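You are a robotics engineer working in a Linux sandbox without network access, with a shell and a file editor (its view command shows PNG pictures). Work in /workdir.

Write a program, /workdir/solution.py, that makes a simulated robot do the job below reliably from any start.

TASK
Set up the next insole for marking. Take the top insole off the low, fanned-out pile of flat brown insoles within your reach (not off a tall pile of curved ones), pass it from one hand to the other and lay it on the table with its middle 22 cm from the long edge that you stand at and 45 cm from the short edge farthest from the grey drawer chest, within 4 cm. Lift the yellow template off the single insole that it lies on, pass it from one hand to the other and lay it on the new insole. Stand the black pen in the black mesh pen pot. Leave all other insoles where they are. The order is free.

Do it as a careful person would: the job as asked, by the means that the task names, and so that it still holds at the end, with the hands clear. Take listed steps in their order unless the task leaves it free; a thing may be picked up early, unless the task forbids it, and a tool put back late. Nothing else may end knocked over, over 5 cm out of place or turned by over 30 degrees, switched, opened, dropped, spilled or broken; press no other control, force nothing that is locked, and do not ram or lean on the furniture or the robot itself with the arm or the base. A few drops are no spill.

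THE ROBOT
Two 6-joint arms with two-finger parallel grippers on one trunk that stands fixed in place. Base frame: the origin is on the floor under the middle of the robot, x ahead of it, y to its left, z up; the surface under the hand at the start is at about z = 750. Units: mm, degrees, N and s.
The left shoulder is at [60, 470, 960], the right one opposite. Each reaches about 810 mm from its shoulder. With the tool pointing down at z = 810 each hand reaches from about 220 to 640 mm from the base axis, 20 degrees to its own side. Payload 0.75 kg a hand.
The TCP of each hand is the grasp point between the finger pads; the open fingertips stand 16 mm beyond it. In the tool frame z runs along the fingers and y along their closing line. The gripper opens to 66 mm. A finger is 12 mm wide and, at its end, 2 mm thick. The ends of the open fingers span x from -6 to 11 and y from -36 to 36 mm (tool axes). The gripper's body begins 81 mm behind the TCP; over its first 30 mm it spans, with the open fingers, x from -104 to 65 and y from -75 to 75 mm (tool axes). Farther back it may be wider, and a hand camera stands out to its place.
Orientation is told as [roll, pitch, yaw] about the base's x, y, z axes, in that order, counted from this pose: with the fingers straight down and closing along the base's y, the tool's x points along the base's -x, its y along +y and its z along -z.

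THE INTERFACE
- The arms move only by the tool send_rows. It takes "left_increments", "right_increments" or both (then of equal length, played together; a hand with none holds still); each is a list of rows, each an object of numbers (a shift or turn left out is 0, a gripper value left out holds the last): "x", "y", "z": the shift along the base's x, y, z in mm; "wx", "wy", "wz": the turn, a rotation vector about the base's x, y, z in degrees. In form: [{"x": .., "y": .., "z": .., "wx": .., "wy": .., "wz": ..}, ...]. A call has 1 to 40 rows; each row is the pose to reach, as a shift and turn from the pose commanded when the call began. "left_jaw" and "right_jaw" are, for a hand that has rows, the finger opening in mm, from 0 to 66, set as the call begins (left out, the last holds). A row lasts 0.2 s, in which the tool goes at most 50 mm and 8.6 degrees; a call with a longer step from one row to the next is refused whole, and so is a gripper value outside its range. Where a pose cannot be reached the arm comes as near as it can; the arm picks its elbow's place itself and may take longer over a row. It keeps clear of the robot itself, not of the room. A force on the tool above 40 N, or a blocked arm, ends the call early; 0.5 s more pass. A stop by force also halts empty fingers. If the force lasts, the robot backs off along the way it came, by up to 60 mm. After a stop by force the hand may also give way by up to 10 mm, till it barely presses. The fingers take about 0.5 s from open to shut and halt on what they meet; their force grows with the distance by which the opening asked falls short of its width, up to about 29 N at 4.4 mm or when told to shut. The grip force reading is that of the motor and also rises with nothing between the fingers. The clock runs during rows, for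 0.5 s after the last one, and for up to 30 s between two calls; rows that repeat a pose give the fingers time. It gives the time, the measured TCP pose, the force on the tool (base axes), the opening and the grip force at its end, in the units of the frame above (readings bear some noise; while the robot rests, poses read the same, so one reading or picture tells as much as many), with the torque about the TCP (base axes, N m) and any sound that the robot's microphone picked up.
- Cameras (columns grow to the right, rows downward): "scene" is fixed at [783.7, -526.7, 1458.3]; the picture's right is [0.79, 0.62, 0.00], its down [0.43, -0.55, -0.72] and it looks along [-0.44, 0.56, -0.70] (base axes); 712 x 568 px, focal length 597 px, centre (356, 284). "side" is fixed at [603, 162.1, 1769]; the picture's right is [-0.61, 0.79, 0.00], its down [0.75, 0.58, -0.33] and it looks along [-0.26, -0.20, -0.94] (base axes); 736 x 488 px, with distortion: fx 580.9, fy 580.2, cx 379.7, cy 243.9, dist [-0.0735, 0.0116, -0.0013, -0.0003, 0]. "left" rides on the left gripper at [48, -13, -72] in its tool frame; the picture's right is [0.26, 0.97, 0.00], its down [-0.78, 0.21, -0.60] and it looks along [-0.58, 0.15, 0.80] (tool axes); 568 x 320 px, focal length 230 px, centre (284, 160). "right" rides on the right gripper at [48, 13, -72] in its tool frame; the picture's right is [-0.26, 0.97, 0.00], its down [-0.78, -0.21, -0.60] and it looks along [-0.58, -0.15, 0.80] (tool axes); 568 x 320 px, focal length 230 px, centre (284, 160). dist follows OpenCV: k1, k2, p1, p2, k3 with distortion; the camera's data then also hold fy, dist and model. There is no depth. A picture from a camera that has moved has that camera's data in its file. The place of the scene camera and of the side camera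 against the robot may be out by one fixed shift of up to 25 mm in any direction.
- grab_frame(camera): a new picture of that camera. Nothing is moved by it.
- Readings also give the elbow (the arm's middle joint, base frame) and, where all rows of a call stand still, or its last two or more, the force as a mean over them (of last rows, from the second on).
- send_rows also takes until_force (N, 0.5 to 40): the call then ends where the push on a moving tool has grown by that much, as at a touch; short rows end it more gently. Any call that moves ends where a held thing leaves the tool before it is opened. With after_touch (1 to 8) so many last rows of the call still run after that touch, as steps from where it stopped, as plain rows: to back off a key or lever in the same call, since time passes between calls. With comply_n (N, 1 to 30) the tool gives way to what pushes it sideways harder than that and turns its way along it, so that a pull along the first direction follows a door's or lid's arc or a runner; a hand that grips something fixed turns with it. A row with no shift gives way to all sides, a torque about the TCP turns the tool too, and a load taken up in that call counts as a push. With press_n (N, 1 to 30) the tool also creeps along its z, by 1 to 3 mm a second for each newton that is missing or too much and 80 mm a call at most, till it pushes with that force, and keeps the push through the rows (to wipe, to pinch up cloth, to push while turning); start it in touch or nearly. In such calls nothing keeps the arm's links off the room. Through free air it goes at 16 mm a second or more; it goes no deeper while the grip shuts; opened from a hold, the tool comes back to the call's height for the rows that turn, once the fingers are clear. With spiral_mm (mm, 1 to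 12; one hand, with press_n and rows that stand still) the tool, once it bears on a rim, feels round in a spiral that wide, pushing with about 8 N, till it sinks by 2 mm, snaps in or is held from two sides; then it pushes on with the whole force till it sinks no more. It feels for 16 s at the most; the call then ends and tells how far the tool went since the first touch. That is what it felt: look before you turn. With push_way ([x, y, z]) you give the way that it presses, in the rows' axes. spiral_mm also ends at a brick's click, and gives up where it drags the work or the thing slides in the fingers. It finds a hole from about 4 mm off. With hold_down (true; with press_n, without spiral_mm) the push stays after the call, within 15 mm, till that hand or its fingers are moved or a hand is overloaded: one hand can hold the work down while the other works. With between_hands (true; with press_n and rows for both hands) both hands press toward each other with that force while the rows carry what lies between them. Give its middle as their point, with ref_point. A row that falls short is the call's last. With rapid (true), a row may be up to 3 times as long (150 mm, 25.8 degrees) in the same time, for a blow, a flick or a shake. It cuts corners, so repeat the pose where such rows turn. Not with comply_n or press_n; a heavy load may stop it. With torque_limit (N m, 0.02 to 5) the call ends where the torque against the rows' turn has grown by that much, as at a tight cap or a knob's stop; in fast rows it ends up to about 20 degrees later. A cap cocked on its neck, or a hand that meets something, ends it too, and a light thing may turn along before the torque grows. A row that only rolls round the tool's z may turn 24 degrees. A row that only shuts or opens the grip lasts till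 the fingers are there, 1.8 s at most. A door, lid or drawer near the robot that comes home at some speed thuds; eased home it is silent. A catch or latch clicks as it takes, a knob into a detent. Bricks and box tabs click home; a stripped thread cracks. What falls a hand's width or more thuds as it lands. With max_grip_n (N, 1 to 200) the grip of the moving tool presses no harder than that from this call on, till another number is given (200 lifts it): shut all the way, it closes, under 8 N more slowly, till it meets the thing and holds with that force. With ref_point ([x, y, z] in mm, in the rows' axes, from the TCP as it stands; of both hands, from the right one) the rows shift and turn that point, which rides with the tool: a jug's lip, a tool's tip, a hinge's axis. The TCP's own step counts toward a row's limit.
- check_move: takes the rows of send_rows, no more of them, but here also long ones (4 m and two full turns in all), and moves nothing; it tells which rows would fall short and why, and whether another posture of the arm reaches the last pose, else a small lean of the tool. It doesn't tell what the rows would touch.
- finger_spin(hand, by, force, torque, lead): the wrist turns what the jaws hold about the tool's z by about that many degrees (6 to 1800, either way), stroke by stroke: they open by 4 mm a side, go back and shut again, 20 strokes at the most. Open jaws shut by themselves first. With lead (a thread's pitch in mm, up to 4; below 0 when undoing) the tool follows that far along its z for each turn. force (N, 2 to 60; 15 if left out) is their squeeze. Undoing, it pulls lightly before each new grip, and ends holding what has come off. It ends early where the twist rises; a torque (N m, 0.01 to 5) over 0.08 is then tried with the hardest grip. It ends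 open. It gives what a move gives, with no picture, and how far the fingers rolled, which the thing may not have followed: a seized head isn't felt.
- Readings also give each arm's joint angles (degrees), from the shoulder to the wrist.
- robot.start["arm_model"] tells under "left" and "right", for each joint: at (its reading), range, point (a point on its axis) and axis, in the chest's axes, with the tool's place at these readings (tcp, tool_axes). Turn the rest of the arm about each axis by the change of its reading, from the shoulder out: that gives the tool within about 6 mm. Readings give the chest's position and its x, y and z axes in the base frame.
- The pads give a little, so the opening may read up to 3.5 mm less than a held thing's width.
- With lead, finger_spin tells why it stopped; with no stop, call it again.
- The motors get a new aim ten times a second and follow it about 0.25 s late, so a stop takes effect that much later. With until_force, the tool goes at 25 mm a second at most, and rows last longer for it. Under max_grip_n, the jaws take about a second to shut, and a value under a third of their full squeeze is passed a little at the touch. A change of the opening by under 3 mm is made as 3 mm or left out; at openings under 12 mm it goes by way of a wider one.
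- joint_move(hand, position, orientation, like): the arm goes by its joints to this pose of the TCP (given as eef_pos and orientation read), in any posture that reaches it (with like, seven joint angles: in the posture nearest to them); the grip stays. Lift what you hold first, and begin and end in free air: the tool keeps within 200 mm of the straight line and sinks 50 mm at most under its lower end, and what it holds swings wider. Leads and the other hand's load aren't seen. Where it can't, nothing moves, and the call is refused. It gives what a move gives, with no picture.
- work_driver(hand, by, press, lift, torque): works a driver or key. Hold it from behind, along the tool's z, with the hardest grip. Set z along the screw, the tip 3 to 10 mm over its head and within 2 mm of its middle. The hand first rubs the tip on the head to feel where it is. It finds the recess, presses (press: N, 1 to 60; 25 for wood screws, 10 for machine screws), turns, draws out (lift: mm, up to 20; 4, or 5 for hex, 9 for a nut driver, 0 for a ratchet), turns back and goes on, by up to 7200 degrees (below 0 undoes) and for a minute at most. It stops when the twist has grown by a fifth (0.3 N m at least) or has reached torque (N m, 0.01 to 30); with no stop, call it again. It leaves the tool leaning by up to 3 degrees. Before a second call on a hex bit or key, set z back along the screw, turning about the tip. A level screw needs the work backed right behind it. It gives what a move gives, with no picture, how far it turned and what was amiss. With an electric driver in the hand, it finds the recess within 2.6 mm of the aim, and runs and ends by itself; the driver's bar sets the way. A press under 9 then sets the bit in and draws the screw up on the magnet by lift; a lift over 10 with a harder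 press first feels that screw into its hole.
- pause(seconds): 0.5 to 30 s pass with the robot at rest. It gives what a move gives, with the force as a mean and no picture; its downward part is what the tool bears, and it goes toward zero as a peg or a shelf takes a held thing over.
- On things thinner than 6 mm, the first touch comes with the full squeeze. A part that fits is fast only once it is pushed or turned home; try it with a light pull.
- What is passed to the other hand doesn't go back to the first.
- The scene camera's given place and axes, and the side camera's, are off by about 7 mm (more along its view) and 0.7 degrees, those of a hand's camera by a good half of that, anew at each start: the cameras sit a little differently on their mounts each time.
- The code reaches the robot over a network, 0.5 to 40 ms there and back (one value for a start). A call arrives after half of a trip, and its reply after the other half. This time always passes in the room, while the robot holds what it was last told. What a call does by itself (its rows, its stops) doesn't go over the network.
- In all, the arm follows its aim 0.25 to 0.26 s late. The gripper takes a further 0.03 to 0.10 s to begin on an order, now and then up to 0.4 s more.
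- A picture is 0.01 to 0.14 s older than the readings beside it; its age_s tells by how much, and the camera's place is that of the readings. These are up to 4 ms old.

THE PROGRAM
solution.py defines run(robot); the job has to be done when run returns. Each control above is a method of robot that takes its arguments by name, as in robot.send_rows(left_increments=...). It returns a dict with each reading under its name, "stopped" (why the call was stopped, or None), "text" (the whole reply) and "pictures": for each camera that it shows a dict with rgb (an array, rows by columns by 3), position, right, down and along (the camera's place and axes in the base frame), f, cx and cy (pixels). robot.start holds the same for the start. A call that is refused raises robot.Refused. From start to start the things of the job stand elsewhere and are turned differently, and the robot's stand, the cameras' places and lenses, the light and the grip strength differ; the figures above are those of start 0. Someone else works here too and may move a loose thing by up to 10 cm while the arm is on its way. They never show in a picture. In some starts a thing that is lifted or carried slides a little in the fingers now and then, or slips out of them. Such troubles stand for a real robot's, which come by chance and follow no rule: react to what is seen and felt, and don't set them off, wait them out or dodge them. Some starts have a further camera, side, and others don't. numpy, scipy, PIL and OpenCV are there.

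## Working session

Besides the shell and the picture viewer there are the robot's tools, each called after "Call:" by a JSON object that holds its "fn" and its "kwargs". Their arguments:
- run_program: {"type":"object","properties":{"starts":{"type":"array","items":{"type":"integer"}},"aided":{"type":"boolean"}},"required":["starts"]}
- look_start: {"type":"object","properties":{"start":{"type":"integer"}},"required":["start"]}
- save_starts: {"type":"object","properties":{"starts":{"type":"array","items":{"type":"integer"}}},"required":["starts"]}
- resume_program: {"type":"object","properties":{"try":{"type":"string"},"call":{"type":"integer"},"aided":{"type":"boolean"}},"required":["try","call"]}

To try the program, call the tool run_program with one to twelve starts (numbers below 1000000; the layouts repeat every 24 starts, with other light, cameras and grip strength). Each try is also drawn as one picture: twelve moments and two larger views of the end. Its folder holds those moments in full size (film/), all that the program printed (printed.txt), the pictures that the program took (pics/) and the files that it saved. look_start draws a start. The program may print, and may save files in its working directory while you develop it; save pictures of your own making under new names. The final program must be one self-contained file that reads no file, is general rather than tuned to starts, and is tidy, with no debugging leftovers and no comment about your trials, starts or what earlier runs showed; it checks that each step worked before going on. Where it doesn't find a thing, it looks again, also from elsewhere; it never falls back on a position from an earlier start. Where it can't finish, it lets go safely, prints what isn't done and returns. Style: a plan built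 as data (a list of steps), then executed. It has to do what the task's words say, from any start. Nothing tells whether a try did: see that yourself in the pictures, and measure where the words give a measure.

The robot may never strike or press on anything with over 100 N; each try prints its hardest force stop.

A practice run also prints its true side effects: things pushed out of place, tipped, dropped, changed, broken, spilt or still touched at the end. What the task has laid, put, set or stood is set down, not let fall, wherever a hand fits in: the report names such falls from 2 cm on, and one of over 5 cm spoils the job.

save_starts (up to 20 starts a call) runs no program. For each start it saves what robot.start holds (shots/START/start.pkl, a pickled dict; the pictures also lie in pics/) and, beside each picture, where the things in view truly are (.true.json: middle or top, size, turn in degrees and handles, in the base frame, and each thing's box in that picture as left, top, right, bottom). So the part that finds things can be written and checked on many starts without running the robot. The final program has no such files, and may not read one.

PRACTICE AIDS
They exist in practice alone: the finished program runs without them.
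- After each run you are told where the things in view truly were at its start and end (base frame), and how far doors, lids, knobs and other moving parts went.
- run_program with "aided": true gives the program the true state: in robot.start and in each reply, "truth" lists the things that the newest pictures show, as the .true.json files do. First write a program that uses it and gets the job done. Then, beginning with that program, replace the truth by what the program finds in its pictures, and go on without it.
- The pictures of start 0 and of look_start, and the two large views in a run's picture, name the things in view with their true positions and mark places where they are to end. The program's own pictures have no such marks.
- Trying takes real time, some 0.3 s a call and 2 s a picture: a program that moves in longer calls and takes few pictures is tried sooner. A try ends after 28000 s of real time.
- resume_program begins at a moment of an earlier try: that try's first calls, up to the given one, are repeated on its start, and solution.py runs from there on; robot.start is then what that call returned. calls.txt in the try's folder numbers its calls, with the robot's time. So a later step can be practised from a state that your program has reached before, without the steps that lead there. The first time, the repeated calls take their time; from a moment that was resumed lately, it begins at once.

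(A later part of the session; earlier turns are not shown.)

```bash
cd /workdir/dev; cat p5_job.py
```

```text
# ---------------------------------------------------------------- the job

TABLE = 750.0
MARKING_PLACE = (220.0, -450.0, 0.0)
POT_RADIUS, POT_HEIGHT, PEN_LENGTH = 41.0, 98.0, 150.0
SHELF_FRONT, SHELF_TOP = 180.0, 833.0
SAFE_HEIGHT = TABLE + 165


def grip(x, y, z, lean=0.0, roll=0.0, yaw=0.0):
    """The tool's pose in a thing's frame: fingertips at this point, pointing forward by lean and aside by roll."""
    return level((x, y, z), yaw) @ turned(x=roll) @ turned(y=-lean) @ DOWN @ shifted(*-TIP)


def raised(frame, height):
    return shifted(z=height) @ frame


def levelled(frame):
    return level(frame[:3, 3], heading(frame))


def box(*spans):
    axes = [np.linspace(low, high, int((high - low) / 30) + 2) for low, high in spans]
    return np.stack(np.meshgrid(*axes), -1).reshape(-1, 3)


GRIPPER_BODY = np.vstack([box((-20, 20), (-45, 45), (-60, -30)), box((-30, 26), (-78, 78), (-100, -68)),
                          box((45, 67), (-24, 24), (-95, -73)), box((-108, -55), (-22, 22), (-140, -92)),
                          box((-40, 40), (-40, 40), (-220, -100))])


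def choose(options, room_of, purpose):
    """The first option that leaves room enough, or else the one that comes nearest to it."""
    best, most = None, -22
    for option in options:
        room = room_of(option)
        if room >= 0:
            return option
        if room > most:
            best, most = option, room
    if best is None:
        raise Trouble(f"there is no way to {purpose}")
    return best


class Thing:
    """A thing of the job: how to look for it, and what is known of it."""

    def __init__(self, name, outline, heights, reach, view, enough, pinch=None, heel=None, width=0):
        self.name, self.outline, self.heights, self.reach = name, outline, heights, reach
        self.view, self.enough, self.pinch, self.heel, self.width = view, enough, pinch, heel, width
        self.frame = self.holder = self.in_hand = None
        self.lifted = self.passed = self.placed = False

    def fit(self, picture, guess, shift=6.0, turn=1.5):
        squeeze = np.clip(self.holder.opening / self.width, 0.5, 1) if self.holder and self.outline is INSOLE else 1
        return self.outline.scaled((squeeze ** -0.11, squeeze, 1)).fit(picture, guess, shift, turn)


class Job:
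    def __init__(self, robot):
        self.robot = robot
        self.left, self.right = Arm(robot, "left"), Arm(robot, "right")
        self.insole = Thing("insole", INSOLE, (790, 770, 810, 752), 640, grip(-95, 0, 150), 0.7,
                            pinch=(-50, -1.5, 1.5), heel=(-98, -1, -3), width=61.5)
        self.template = Thing("template", TEMPLATE, (752, 772), 640, grip(-90, 0, 150), 0.7,
                              pinch=(-22, 2.7, 4), heel=(-89, 1, 1), width=35)
        self.pen = Thing("pen", PEN, (750,), 700, grip(-85, 0, 150), 0.72, width=10)
        self.pot = Thing("pen pot", POT, (750,), 850, grip(-25, 0, 220), 0.5)
        self.corner = Thing("table's corner", CORNER, (750,), 640, grip(-10, -80, 170), 0.6)
        self.goal = None

    # ------------------------------------------------------------ choosing ways

    def pot_gap(self, points):
        if self.pot.frame is None:
            return np.inf
        top = TABLE + (PEN_LENGTH if self.pen.placed else POT_HEIGHT)
        return np.maximum(length(points[:, :2] - self.pot.frame[:2, 3]) - POT_RADIUS, points[:, 2] - top).min()

    def clearance(self, frame):
        """How far the gripper's body is from the table, the robot's shelf and the pen pot."""
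        x, _, z = (points := apply(frame, GRIPPER_BODY)).T
        return min(z.min() - TABLE, np.maximum(x - SHELF_FRONT, z - SHELF_TOP).min(), self.pot_gap(points))

    def room(self, arm, path):
        """The least room, in mm or degrees, that the arm has to spare on a way through these poses."""
        frames = path[:1]
        for start, end in zip(path, path[1:]):
            way = difference(start, end)
            count = int(max(length(way[:3]) / 30, length(way[3:]) / 12)) + 1
            frames += [moved(start, way * k / count) for k in range(1, count + 1)]
        return min(min(arm.ease(frame), self.clearance(frame) - 12) for frame in frames)

    def travel(self, arm, target, jaw=None):
        """Goes to a pose in free air, by way of the arm's home if the straight way is tight."""
        ends = min(self.room(arm, [arm.pose]), self.room(arm, [target]), 0)
        if self.room(arm, [arm.pose, target]) < ends - 8:
            arm.move(arm.home)
        arm.move(target, jaw=jaw)

    def park(self, *arms):
        for arm in arms:
            if not arm.is_at(arm.home, 20):
                arm.move(arm.home)

    # ------------------------------------------------------------ finding things

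    def fixed_pictures(self):
        names = [name for name in ("side", "scene") if name in self.robot.start["pictures"]]
        return [Picture(self.robot.grab_frame(camera=name)["pictures"][name]) for name in names]

    def leads(self, arm, thing):
        """Places to look for a thing: where it was last seen, where the fixed cameras show it, then all in reach."""
        if thing.frame is not None:
            yield thing.frame
        self.park(arm)
        heights = (TABLE + 2, TABLE + 35) if thing.lifted and thing is not self.pen else thing.heights[:1]
        found = [match for picture in self.fixed_pictures() for height in heights
                 for match in thing.outline.search(picture, np.r_[arm.shoulder[:2], height], thing.reach, 3)]
        seen = []
        for frame, _ in sorted(found, key=lambda match: -match[1]):
            if all(length(frame[:2, 3] - other) > 50 for other in seen):
                seen.append(frame[:2, 3])
                yield frame
        for radius, azimuth in itertools.product((400, 600), (-55, -30, -5)):
            yield level(np.r_[arm.shoulder[:2], TABLE], azimuth * arm.side) @ shifted(radius)

    def vantage(self, arm, thing, frame):
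        """A pose from which the hand's camera shows a thing well."""
        x, y = frame[:2, 3] - arm.shoulder[:2]
        azimuth = np.degrees(np.arctan2(y, x))
        along = wrapped(2 * (heading(frame) - azimuth)) / 2
        twist = wrapped(heading(arm.pose @ DOWN) - azimuth) if thing is self.pot else along
        views = (level(frame[:3, 3], azimuth) @ turned(y=-lean) @ turned(z=turn) @ thing.view
                 for turn in (twist, 0) for lean in range(0, 51, 10))
        return choose((raised(view, max(0, SAFE_HEIGHT - view[2, 3])) for view in views),
                      lambda view: self.room(arm, [view]), f"look at the {thing.name}")

    def best_match(self, picture, thing, lead):
        """The pose near a lead at which a thing's outline fits a picture best, and how well."""
        matches = [match for height in thing.heights
                   for match in thing.outline.search(picture, np.r_[lead[:2, 3], height], 140, 2)]
        guesses = [lead] + [frame for frame, _ in sorted(matches, key=lambda match: -match[1])[:3]]
        if thing not in (self.pot, self.corner):
            guesses += [guess @ turned(z=180) for guess in guesses[:2]]
        return max((thing.fit(picture, guess, 15, 4) for guess in guesses), key=lambda match: match[1])

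    def find(self, arm, thing):
        """Looks at one lead after another, till a close look shows the thing."""
        if thing.holder:
            return
        for lead in self.leads(arm, thing):
            for _ in range(3):
                try:
                    view = self.vantage(arm, thing, lead)
                except Trouble:
                    break
                self.travel(arm, view)
                frame, share = self.best_match(arm.look(), thing, lead)
                if share < 0.7 * thing.enough:
                    break
                if share > thing.enough and length(frame[:2, 3] - lead[:2, 3]) < 45:
                    lies_level = thing is not self.template and (not thing.lifted or thing.placed)
                    thing.frame = arm.trim(frame, levelled(frame)) if lies_level else frame
                    return
                lead = frame
        raise Trouble(f"the {thing.name} is not to be seen")

    def track(self, arm, thing, shift=6.0, turn=1.5):
        """Takes a new look at a thing that should be where it was last seen."""
        frame, share = thing.fit(arm.look(), thing.frame, shift, turn)
        if share < 0.35:
            raise Trouble(f"the {thing.name} is not where it was")
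        thing.frame = frame
        return inverse(frame) @ arm.pose @ shifted(*TIP)

    def approach(self, arm, thing, relative, within, pace=30.0):
        """Brings the hand to a pose in a thing's frame, by looking and correcting."""
        for _ in range(5):
            arm.move(thing.frame @ relative, pace)
            self.track(arm, thing)
            error = difference(relative, inverse(thing.frame) @ arm.pose)
            if abs(error[1]) < within and length(error[:3]) < 4 and length(error[3:]) < 1.5:
                return

    def find_goal(self):
        """Measures the marking place off from the table's near corner on the left."""
        if self.goal is None:
            self.find(self.left, self.corner)
            self.goal = self.corner.frame @ shifted(*MARKING_PLACE)
            self.goal[2, 3] = TABLE

    # ------------------------------------------------------------ holding things

    def shut_on(self, arm, thing):
        arm.set_jaw(0)
        if not 0.45 * thing.width < arm.opening < 1.2 * thing.width + 3:
            raise Trouble(f"the {arm.name} hand shut beside the {thing.name}")
        thing.holder, thing.in_hand, thing.lifted = arm, inverse(arm.pose) @ thing.frame, True

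    def check_hold(self, thing):
        if thing.holder.opening < 0.3 * thing.width:
            raise Trouble(f"the {thing.name} has slipped out")
        thing.frame = thing.holder.pose @ thing.in_hand

    def carry(self, thing, target, pace=30.0):
        thing.holder.move(target @ inverse(thing.in_hand), pace)
        self.check_hold(thing)

    def regard(self, thing):
        """Looks how a held thing sits in the fingers."""
        arm = thing.holder
        picture = arm.look()
        frame, share = thing.fit(picture, arm.pose @ thing.in_hand, 6, 4)
        if share > 0.5:
            thing.frame, thing.in_hand = frame, inverse(arm.pose) @ frame

    def release(self, thing, opening):
        arm, thing.frame = thing.holder, thing.holder.pose @ thing.in_hand
        arm.set_jaw(opening)
        thing.holder = None
        arm.move(arm.pose @ shifted(z=-45), 8)
        arm.move(raised(arm.pose, 80))

    # ------------------------------------------------------------ the pen

    def stances(self, hold):
        """The tool's poses in which a pen that is held like this stands in the pot."""
        x, y = self.pot.frame[:2, 3] - self.right.shoulder[:2]
        azimuth = np.degrees(np.arctan2(y, x))
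        end = 0 if hold[0, 3] < 0 else 180
        for tilt, turn in itertools.product((10, 18, 25), (140, 130, 150, 115, 100, -140, -125, -110)):
            tip = level(self.pot.frame[:3, 3], azimuth + turn) @ shifted(0.45 * tilt, 0, 3)
            yield tip @ turned(y=90 - tilt) @ level((-PEN_LENGTH / 2, 0, -5), end) @ hold

    def room_in_pot(self, stance):
        return self.room(self.right, [raised(stance, 130), stance, stance @ shifted(z=-45)])

    def take_pen(self):
        arm, pen = self.right, self.pen
        if pen.holder:
            return
        holds = [turned(z=end) @ grip(-52, 0, 0, lean) for end in (0, 180) for lean in (15, 25, 5, -5)]
        hold = choose(holds, lambda hold: min(self.room(arm, [raised(pen.frame @ hold, 120), pen.frame @ hold]),
                                              max(map(self.room_in_pot, self.stances(hold)))), "take the pen")
        self.travel(arm, raised(pen.frame @ hold, 120))
        self.track(arm, pen)
        self.approach(arm, pen, raised(hold, 45), 3)
        arm.move(pen.frame @ raised(hold, 14), 10, jaw=36)
        self.track(arm, pen, (2, 4, 4), 0.5)
        arm.move(pen.frame @ raised(hold, 6), 5)
        arm.touch_down(20)
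        self.shut_on(arm, pen)
        self.carry(pen, raised(pen.frame, 25), 8)
        self.carry(pen, raised(pen.frame, 130))

    def stand_pen(self):
        arm, pen = self.right, self.pen
        stance = choose(self.stances(inverse(pen.in_hand)), self.room_in_pot, "reach into the pot")
        self.travel(arm, raised(stance, 135))
        arm.settle(raised(stance, 122), 3, 10)
        self.check_hold(pen)
        self.pot.fit(arm.look(), self.pot.frame)
        arm.move(raised(stance, 14), 10)
        self.check_hold(pen)
        arm.touch_down(32)
        self.release(pen, 45)
        pen.placed = True

    def check_pen(self):
        self.find(self.right, self.pot)

    # ------------------------------------------------------------ the insole and the template

    def hand_for(self, piece):
        return self.right if piece.passed else self.left

    def find_piece(self, piece):
        self.find(self.hand_for(piece), piece)

    def take(self, piece):
        """Pinches a piece by its edges. Where the fingers barely span it, one goes down first and leads the other."""
        if piece.holder:
            return
        arm, (x, y, z) = self.hand_for(piece), piece.pinch
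        aside, roll = (-4.5, 10) if piece.width > 55 else (0, 0)
        self.travel(arm, piece.frame @ grip(x, y + aside, z + 50, -5, roll), jaw=min(66, piece.width + 16))
        self.track(arm, piece)
        self.approach(arm, piece, grip(x, y + aside, z + 20, -5, roll), 1.5)
        for across in (y + aside, y + 0.5):
            arm.move(piece.frame @ grip(x, across, z + 6.5, -5, roll), 5)
            self.track(arm, piece)
        arm.move(piece.frame @ grip(x, y, z, -5, 0.3 * roll), 5, press=True)
        if self.track(arm, piece)[2, 3] > z + 3:
            raise Trouble(f"a finger stands on the {piece.name}")
        self.shut_on(arm, piece)
        self.carry(piece, raised(piece.frame, 25), 8)

    def hand_over(self, piece):
        if piece.passed:
            return
        giver, taker, hold = self.left, self.right, grip(*piece.heel, 45)
        height = max(piece.frame[2, 3] - 3, TABLE + 62)
        forward = max(self.goal[0, 3] - 140, SHELF_FRONT + 240)
        spots = [level((forward, self.goal[1, 3] + aside, height), yaw)
                 for aside in range(75, 300, 15) for yaw in (20, 10)]
        spot = choose(spots, lambda spot: min(self.room(giver, [spot @ inverse(piece.in_hand)]) - 8,
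                                              self.room(taker, [spot @ hold @ shifted(z=-80), spot @ hold])),
                      f"pass the {piece.name}")
        self.park(taker)
        self.carry(piece, raised(piece.frame, max(0, height + 8 - piece.frame[2, 3])), 15)
        self.carry(piece, raised(spot, 8))
        giver.settle(spot @ inverse(piece.in_hand), 3)
        self.check_hold(piece)
        self.regard(piece)
        taker.move(shifted(-20, -70, 40) @ piece.frame @ hold @ shifted(z=-90), jaw=66)
        taker.move(raised(piece.frame @ hold @ shifted(z=-80), 10))
        seen, share = piece.fit(taker.look(), piece.frame, 15, 4)
        if share < 0.45:
            raise Trouble(f"the {piece.name} is not in the left hand")
        piece.frame = taker.trim(seen, piece.frame)
        self.approach(taker, piece, hold @ shifted(z=-28), 4)
        self.approach(taker, piece, hold, 4, 8)
        self.shut_on(taker, piece)
        giver.set_jaw(66)
        piece.passed = True
        giver.move(shifted(5, 0, 25) @ giver.pose, 6)
        giver.move(shifted(10, 60, 80) @ giver.pose)
        self.park(giver)

    def lay(self, piece):
        arm = piece.holder
        self.regard(piece)
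        if piece is self.insole:
            spots = [self.goal @ turned(z=yaw) for yaw in (20, 10, 30, 0, -15, -30, 60, 75)]
        else:
            spots = [raised(levelled(self.insole.frame), 5)]
        spot = choose(spots, lambda spot: min(self.room(arm, [raised(spot, 4) @ inverse(piece.in_hand)]),
                                              self.pot_gap(apply(spot, piece.outline.points)) - 25),
                      f"lay the {piece.name} down")
        self.carry(piece, raised(spot, 50))
        if piece is self.template:
            seen, share = self.insole.fit(arm.look(), self.insole.frame, 12, 3)
            if share > 0.55:
                spot = raised(levelled(seen), 5)
        self.carry(piece, raised(spot, 25), 10)
        self.regard(piece)
        self.carry(piece, raised(spot, 12), 6)
        arm.touch_down(32)
        self.release(piece, 66)
        piece.placed = True

    def check_insole(self):
        self.find(self.right, self.insole)
        miss = length(self.insole.frame[:2, 3] - self.goal[:2, 3])
        if miss > 22:
            raise Trouble(f"the insole lies {miss:.0f} mm from its place")
        self.insole.placed = True

    def check_template(self):
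        self.find(self.right, self.template)
        miss = length(self.template.frame[:2, 3] - self.insole.frame[:2, 3])
        if miss > 22:
            raise Trouble(f"the template lies {miss:.0f} mm from the insole's middle")
        self.template.placed = True

    # ------------------------------------------------------------ after trouble

    def recover(self):
        """Takes each empty hand out of the way."""
        things = (self.pen, self.insole, self.template)
        for thing in things:
            if thing.holder and thing.holder.opening < 0.3 * thing.width:
                thing.frame = levelled(thing.holder.pose @ thing.in_hand)
                thing.frame[2, 3], thing.holder = TABLE, None
        for arm in (self.right, self.left):
            arm.ease_off()
            if all(thing.holder is not arm for thing in things) and not arm.is_at(arm.home, 20):
                arm.set_jaw(66)
                if arm.pose[2, 3] < SAFE_HEIGHT:
                    arm.move(arm.pose @ shifted(z=-45), 8)
                    arm.move(raised(arm.pose, max(0, SAFE_HEIGHT - arm.pose[2, 3])))
                self.park(arm)


# ---------------------------------------------------------------- the plan

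Step = namedtuple("Step", "aim action arguments")
ATTEMPTS = 3


def make_plan(job):
    left, right, insole, template = job.left, job.right, job.insole, job.template
    parts = {
        "stand the pen in the pot": [
            (job.park, left, right), (job.find, right, job.pot), (job.find, right, job.pen), (job.take_pen,),
            (job.find, right, job.pot), (job.stand_pen,), (job.check_pen,), (job.park, right)],
        "lay the insole on the marking place": [
            (job.find_piece, insole), (job.find_goal,), (job.find_piece, insole), (job.take, insole), (job.hand_over, insole),
            (job.lay, insole), (job.check_insole,), (job.park, right)],
        "lay the template on the insole": [
            (job.find_piece, template), (job.take, template), (job.hand_over, template),
            (job.lay, template), (job.check_template,), (job.park, right)]}
    return [Step(aim, action, arguments) for aim, steps in parts.items() for action, *arguments in steps]


def run(robot):
    job = Job(robot)
    for aim, steps in itertools.groupby(make_plan(job), key=lambda step: step.aim):
        steps = list(steps)
        for _ in range(ATTEMPTS):
            try:
                for step in steps:
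                    step.action(*step.arguments)
                break
            except (Trouble, robot.Refused) as trouble:
                print(f"Trying to {aim}: {trouble}")
                job.recover()
        else:
            print(f"Not done: {aim}")
            return
```

```bash
cd /workdir/dev; cat dbg.py lg.sh mix.py k2.py common.py; cat m4.py; ls /workdir /workdir/runs /workdir/view; df -h /workdir
```

```text
# ---- development only
import pickle, time, sys
np.set_printoptions(precision=1, suppress=True, linewidth=220)
_LOG = open("log.txt", "w"); _FITS = []; _PICS = {}; _ST = {"n": 0, "t": 0, "truth": {}, "pic": 0}
def log(*a):
    print(f"[{_ST['n']} t={_ST['t']:.0f}]", *a, file=_LOG, flush=True)
def p6(T): return np.r_[T[:3, 3], turn_of(T)]
def t6(T): return np.r_[T[:3, 3], turn_of(T @ DOWN)]
class Spy:
    def __init__(s, r):
        s.r, s.start, s.Refused = r, r.start, r.Refused; s.see(r.start)
    def see(s, o):
        _ST["t"] = o.get("t", _ST["t"])
        for t in o.get("truth", []) or []: _ST["truth"][t["name"]] = t
    def __getattr__(s, k):
        def f(**a):
            o = getattr(s.r, k)(**a); _ST["n"] += 1; s.see(o); _ST["last"] = o
            for key in o:
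                if "reach" in key or "sound" in key or "slip" in key or (key == "stopped" and o[key]): log("!!", key, o[key])
            if k == "grab_frame":
                _ST["pic"] += 1
                for p in o["pictures"].values(): p["num"] = _ST["n"]; _PICS[_ST["n"]] = p
                if o.get("truth") and _ST.get("watch"):
                    now = " ".join("%s(%d,%d,%d y%d t%d)" % (t["name"].split()[-1][:3], *t["centre"], t.get("yaw", 0), t.get("tilt", 0)) for t in o["truth"] if t["name"] in _ST["watch"] and t["centre"][2] >= _ST.get("zmin", 0))
                    if now != _ST.get("was"): log("  truth", now)
                    _ST["was"] = now
            return o
        return f
_move = Arm.move; _MOVES = []
def _m(self, target, *a, **k):
    q0 = self.angles(self.told); a0 = q0 + np.clip(self.aim - q0, -FRICTION, FRICTION); d = length(difference(self.pose, target)[:3])
    try: _move(self, target, *a, **k)
    finally:
        _MOVES.append((self.name, q0, a0, self.aim, self.angles(self.told), self.angles(moved(target, -self.skew))))
        log(self.name[0], f"move {d:.0f} ->", t6(target), "err", difference(target, self.pose), "F", _ST["last"].get(self.name + "_force"), "op", self.opening)
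Arm.move = _m
_send = Arm.send; _SENDS = []
def _s(self, steps, *a, **k):
    q0 = self.angles(self.told); r = _send(self, steps, *a, **k)
    _SENDS.append((self.name, np.array(steps), q0, self.angles(self.told), r["stopped"], _ST["n"], np.array(r[self.name + "_force"])))
    if r["stopped"]: log("TEXT", r["text"][:300].replace("\n", " | "))
    return r
Arm.send = _s
_jaw = Arm.set_jaw
def _j(self, o, *a, **k):
    p = self.pose; r = _jaw(self, o, *a, **k); log(self.name[0], "jaw", o, "->", self.opening, _ST["last"].get(self.name + "_grasp_force"), "moved", difference(p, self.pose)); return r
Arm.set_jaw = _j
_pinit = Picture.__init__
def _pi(self, data): _pinit(self, data); self.num = data.get("num", 0); self.raw = data
Picture.__init__ = _pi
_fit = Outline.fit
def _f(self, picture, guess, *a, **k):
    T, q = _fit(self, picture, guess, *a, **k); name = {brown: "ins", yellow: "tpl", tabletop: "corner"}.get(self.colour) or ("pot" if self.grain == 2 else "pen")
    log("  fit", name, "pic", picture.num, p6(T), "d", difference(guess, T), f"q={q:.2f}")
    _FITS.append((name, picture.num, picture.raw, picture.pose.copy(), picture.usable, guess, T, q, self.points)); return T, q
Outline.fit = _f
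def _wrap(name):
    f = getattr(Job, name)
    def g(self, *a, **k):
        _ST["job"] = self
        if name not in ("track",): log("==", name, *[getattr(x, "name", "") for x in a])
        r = f(self, *a, **k)
        if name == "track": log("  rel", t6(r))
        if name == "find" and a[1].frame is not None: log("  found", a[1].name, p6(a[1].frame), "skew", a[0].skew[3:], "cal", a[0].calibrated)
        if name == "find_goal": log("  goal", p6(self.goal))
        return r
    setattr(Job, name, g)
for _n in "find track find_goal take_pen stand_pen check_pen take hand_over lay check_insole check_template recover".split(): _wrap(_n)
_td = Arm.touch_down
def _t(self, *a, **k):
    r = _td(self, *a, **k); log("touch_down", r, t6(self.pose)); return r
Arm.touch_down = _t
_ti = Trouble.__init__
def _tt(self, *a): _ti(self, *a); log("TROUBLE", *a)
Trouble.__init__ = _tt
_ST["watch"] = ("right insole", "pen", "pen pot", "left marking template")
_run = run
def run(robot):
    try: _run(Spy(robot))
    except Trouble as e: print("TROUBLE", e)
    finally: pickle.dump((_FITS, _MOVES, _PICS), open("fits.pkl", "wb")); pickle.dump(_SENDS, open("sends.pkl", "wb")); print("calls", _ST["n"], "pics", _ST["pic"], "t", _ST["t"])
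#!/bin/bash
# lg.sh RUN from to
awk -v a="$2" -v b="$3" '{n=substr($1,2)+0; if(n>=a && n<=b) print}' /workdir/runs/$1/log.txt | sed -E 's/ +/ /g; s/\[ /[/g; s/ \]/]/g; s/ t=[0-9]+\]/]/' | cut -c1-${4:-170}
from rt import *
ims=[]
for a in sys.argv[1:]:
    run,n=a.split(':'); F,M,PICS=pickle.load(open(glob.glob(f'/workdir/runs/{run}')[0]+'/fits.pkl','rb')); n=int(n)
    fs=[f for f in F if f[1]==n]
    if fs:
        name,num,raw,P,us,g,T,q,pts=max(fs,key=lambda f:f[7]); p=Picture(raw); p.pose=P; p.usable=us
        O={'ins':INSOLE,'tpl':TEMPLATE}.get(name) or globals()[name.upper()]
        if name=='ins': O=O.scaled(np.ptp(pts,axis=0)/np.ptp(O.points,axis=0))
        im=draw(p,O,T,1.15 if p.rgb.shape[0]==320 else .8)
        e=cv2.resize(us,im.shape[1::-1]); im[cv2.Canny(e*255,50,100)>0]=(0,0,255)
        if p.rgb.shape[0]==320: im=im[::-1,::-1]
    else:
        im=PICS[n]['rgb']
        im=cv2.resize(im[::-1,::-1],None,fx=1.15,fy=1.15) if im.shape[0]==320 else cv2.resize(im,None,fx=368/im.shape[0],fy=368/im.shape[0],interpolation=cv2.INTER_AREA)
    ims.append(label(np.ascontiguousarray(im),a))
save('z.png',sheet(ims,3 if len(ims)>4 else 2))
from rt import *
import calib,time
class Fake:
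    def __init__(s,n): s.start=load(n)
for n in range(24):
    J=Job(Fake(n)); T={t['name']:t for t in truth(n)}; o=calib.offs(n); t0=time.time()
    J.pot.frame=level((*T['pen pot']['centre'][:2],750),0); J.pen.frame=level(o+(324,-92,750),117); J.goal=level(o+(470,-50,750),0)
    arm=J.right; pen=J.pen
    opts=[(e,l) for e in (0,180) for l in (15,25,5,-5)]
    H=lambda x: turned(z=x[0])@grip(-52,0,0,x[1])
    rf=lambda x: min(J.room(arm,[raised(pen.frame@H(x),120),pen.frame@H(x)]),max(map(J.room_in_pot,J.stances(H(x)))))
    x=choose(opts,rf,'x'); st=list(J.stances(H(x))); k=choose(range(len(st)),lambda k:J.room_in_pot(st[k]),'y')
    hv=raised(pen.frame@H(x),155); arm.told=hv; v=J.vantage(arm,J.pot,J.pot.frame)
    out=f"{n} {x} {rf(x):.0f} st{k} {J.room_in_pot(st[k]):.0f} q{arm.angles(st[k])[3:].round()} hv {J.room(arm,[hv]):.0f} {J.room(arm,[hv,v]):.0f} v {J.room(arm,[v]):.0f} {J.room(arm,[v,raised(st[k],135)]):.0f} home {J.room(arm,[raised(st[k]@shifted(z=-45),80),arm.home]):.0f}"
    J.pen.placed=True
    piece=J.insole; ih=inverse(grip(-50,-1.5,1.5,-5,3)); hold=grip(*piece.heel,45); fw=max(J.goal[0,3]-140,420)
    sp=[level((fw,J.goal[1,3]+a,812),y) for a in range(75,300,15) for y in (20,10)]
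    rf=lambda s:min(J.room(J.left,[s@inverse(ih)])-8,J.room(arm,[s@hold@shifted(z=-80),s@hold]))
    s=choose(sp,rf,'p'); pre=shifted(-20,-70,40)@s@hold@shifted(z=-90)
    out+=f" | meet {(s[:2,3]-o[:2]).round()} {heading(s):.0f} {rf(s):.0f} in {J.room(arm,[arm.home,pre,s@hold@shifted(z=-80)]):.0f}"
    rf=lambda y:min(J.room(arm,[raised(J.goal@turned(z=y),4)@hold]),J.pot_gap(apply(J.goal@turned(z=y),INSOLE.points))-25)
    y=choose((20,10,30,0,-15,-30,60,75),rf,'l'); out+=f" lay {y} {rf(y):.0f} {J.room(arm,[s@hold,raised(J.goal@turned(z=y),50)@hold]):.0f}"
    print(out,f"{time.time()-t0:.1f}s")
import pickle,json,numpy as np,cv2,glob,os
def load(s):
    return pickle.load(open(f'/workdir/shots/{s}/start.pkl','rb'))
def truth(s):
    seen={}
    for f in sorted(glob.glob(f'/workdir/shots/{s}/pics/*.true.json')):
        for t in json.load(open(f))['things']:
            k=(t['name'],tuple(t.get('centre',t.get('top'))))
            seen.setdefault(k,t)
    return list(seen.values())
def sheet(ims,cols,w=None):
    h=max(i.shape[0] for i in ims); ww=max(i.shape[1] for i in ims)
    rows=(len(ims)+cols-1)//cols
    o=np.zeros((rows*h,cols*ww,3),np.uint8)
    for k,i in enumerate(ims):
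        o[(k//cols)*h:(k//cols)*h+i.shape[0],(k%cols)*ww:(k%cols)*ww+i.shape[1]]=i
    if w: o=cv2.resize(o,(w,int(o.shape[0]*w/o.shape[1])),interpolation=cv2.INTER_AREA)
    return o
def save(n,rgb): cv2.imwrite('/workdir/view/'+n,rgb[...,::-1])
def proj(p,X):
    X=np.asarray(X,float)-p['position']
    x=X@p['right']/(X@p['along']); y=X@p['down']/(X@p['along'])
    if 'dist' in p:
        k1,k2,p1,p2,k3=p['dist']; r2=x*x+y*y; g=1+k1*r2+k2*r2*r2+k3*r2**3
        x,y=x*g+2*p1*x*y+p2*(r2+2*x*x), y*g+p1*(r2+2*y*y)+2*p2*x*y
    return np.stack([p['f']*x+p['cx'],p.get('fy',p['f'])*y+p['cy']],-1)
def ortho(p,x0,x1,y0,y1,z,res=1.0):
    # picture: up = +x, left = +y
    xs=np.arange(x1,x0,-res); ys=np.arange(y1,y0,-res)
    X,Y=np.meshgrid(xs,ys,indexing='ij')
    uv=proj(p,np.stack([X,Y,np.full_like(X,z)],-1)).astype(np.float32)
    return cv2.remap(p['rgb'],uv[...,0],uv[...,1],cv2.INTER_CUBIC)
def pic(run,name):
    b=f'/workdir/runs/{run}/pics/{name}'
    p={k:(np.array(v) if isinstance(v,list) else v) for k,v in json.load(open(b+'.json')).items()}
    p['rgb']=cv2.imread(b+'.png')[...,::-1].copy(); return p
def pics(run,cam=''):
    return [os.path.basename(f)[:-4] for f in sorted(glob.glob(f'/workdir/runs/{run}/pics/*{cam}.png'))]
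def label(im,t):
    im=im.copy(); cv2.putText(im,str(t),(5,20),0,0.6,(255,0,0),2); return im
from m2 import *
from scipy.optimize import minimize
D=[(name,series(run,name),[s for s in pickle.load(open(run+'/sends.pkl','rb')) if s[0]==name]) for run in sorted(glob.glob('/workdir/runs/017*')) for name in('left','right')]
def ev(F,mode,show=False,only=None):
    E=[];Q=[]
    for name,S,raw in D:
        if only and name!=only: continue
        A=Linkage(name); l=np.zeros(6)
        for (num,q0,q1,c0,c1,path,st),r in zip(S,raw):
            l0=l.copy(); dq=np.zeros(6); prev=c0
            for c in path:
                l=l+c-prev; prev=c; over=l-np.clip(l,-F,F); dq+=over; l-=over
            act=q1-q0; size=length(difference(A.forward(q0),A.forward(q0+dq))[:3])
            steps=r[1]; touch=(len(steps)==3 and abs(steps[-1][2]+4)<.01) or not steps.any()
            if 3<size<45 and not st and not touch:
                E.append(difference(A.forward(q0+dq),A.forward(q1))); Q.append(act-dq)
            meas=np.clip(l0+(c1-c0)-act,-F,F)
            if mode=='meas': l=meas
            if mode=='hyb': l=np.where(np.abs(dq)>0.3,l,meas)
            if mode=='half': l=(l+meas)/2
            if st: l=np.zeros(6)
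    E=np.array(E); Q=np.array(Q)
    if show: print(mode,F,len(E),'med',np.median(np.abs(E),0),'p90',np.percentile(np.abs(E),90,0),'bias',np.median(Q,0))
    return np.mean(np.minimum(length(E[:,:3]),6))
for F in ([0.2,0.92,0.55,0.2,0.25,0.12],[0.11,1.17,0.29,0.04,0.09,0.04],[0.13,1.1,0.35,0.1,0.12,0.05],[0.13,1.25,0.35,0.1,0.12,0.05]):
    for m in('model','meas','hyb','half'): print(round(ev(np.array(F),m,True),2))
/workdir:
dev
pics
runs
shots
solution.py
start0
view

/workdir/runs:
003_start6
004_start2
005_start1
005_start16
005_start19
005_start7
006_start2
007_start1
007_start2
008_start1
009_start1
010_start13
010_start2
011_start13
012_start2
012_start22
013_start2
013_start22
014_start2
015_start16
015_start2
015_start7
016_start0
016_start3
017_start10
017_start11
017_start4
017_start5
017_start8
017_start9

/workdir/view:
scene0.png
scene1.png
side0.png
side1.png
y.png
z.png
Filesystem      Size  Used Avail Use% Mounted on
/dev/vda        252G  2.7G   79G   4% /
```

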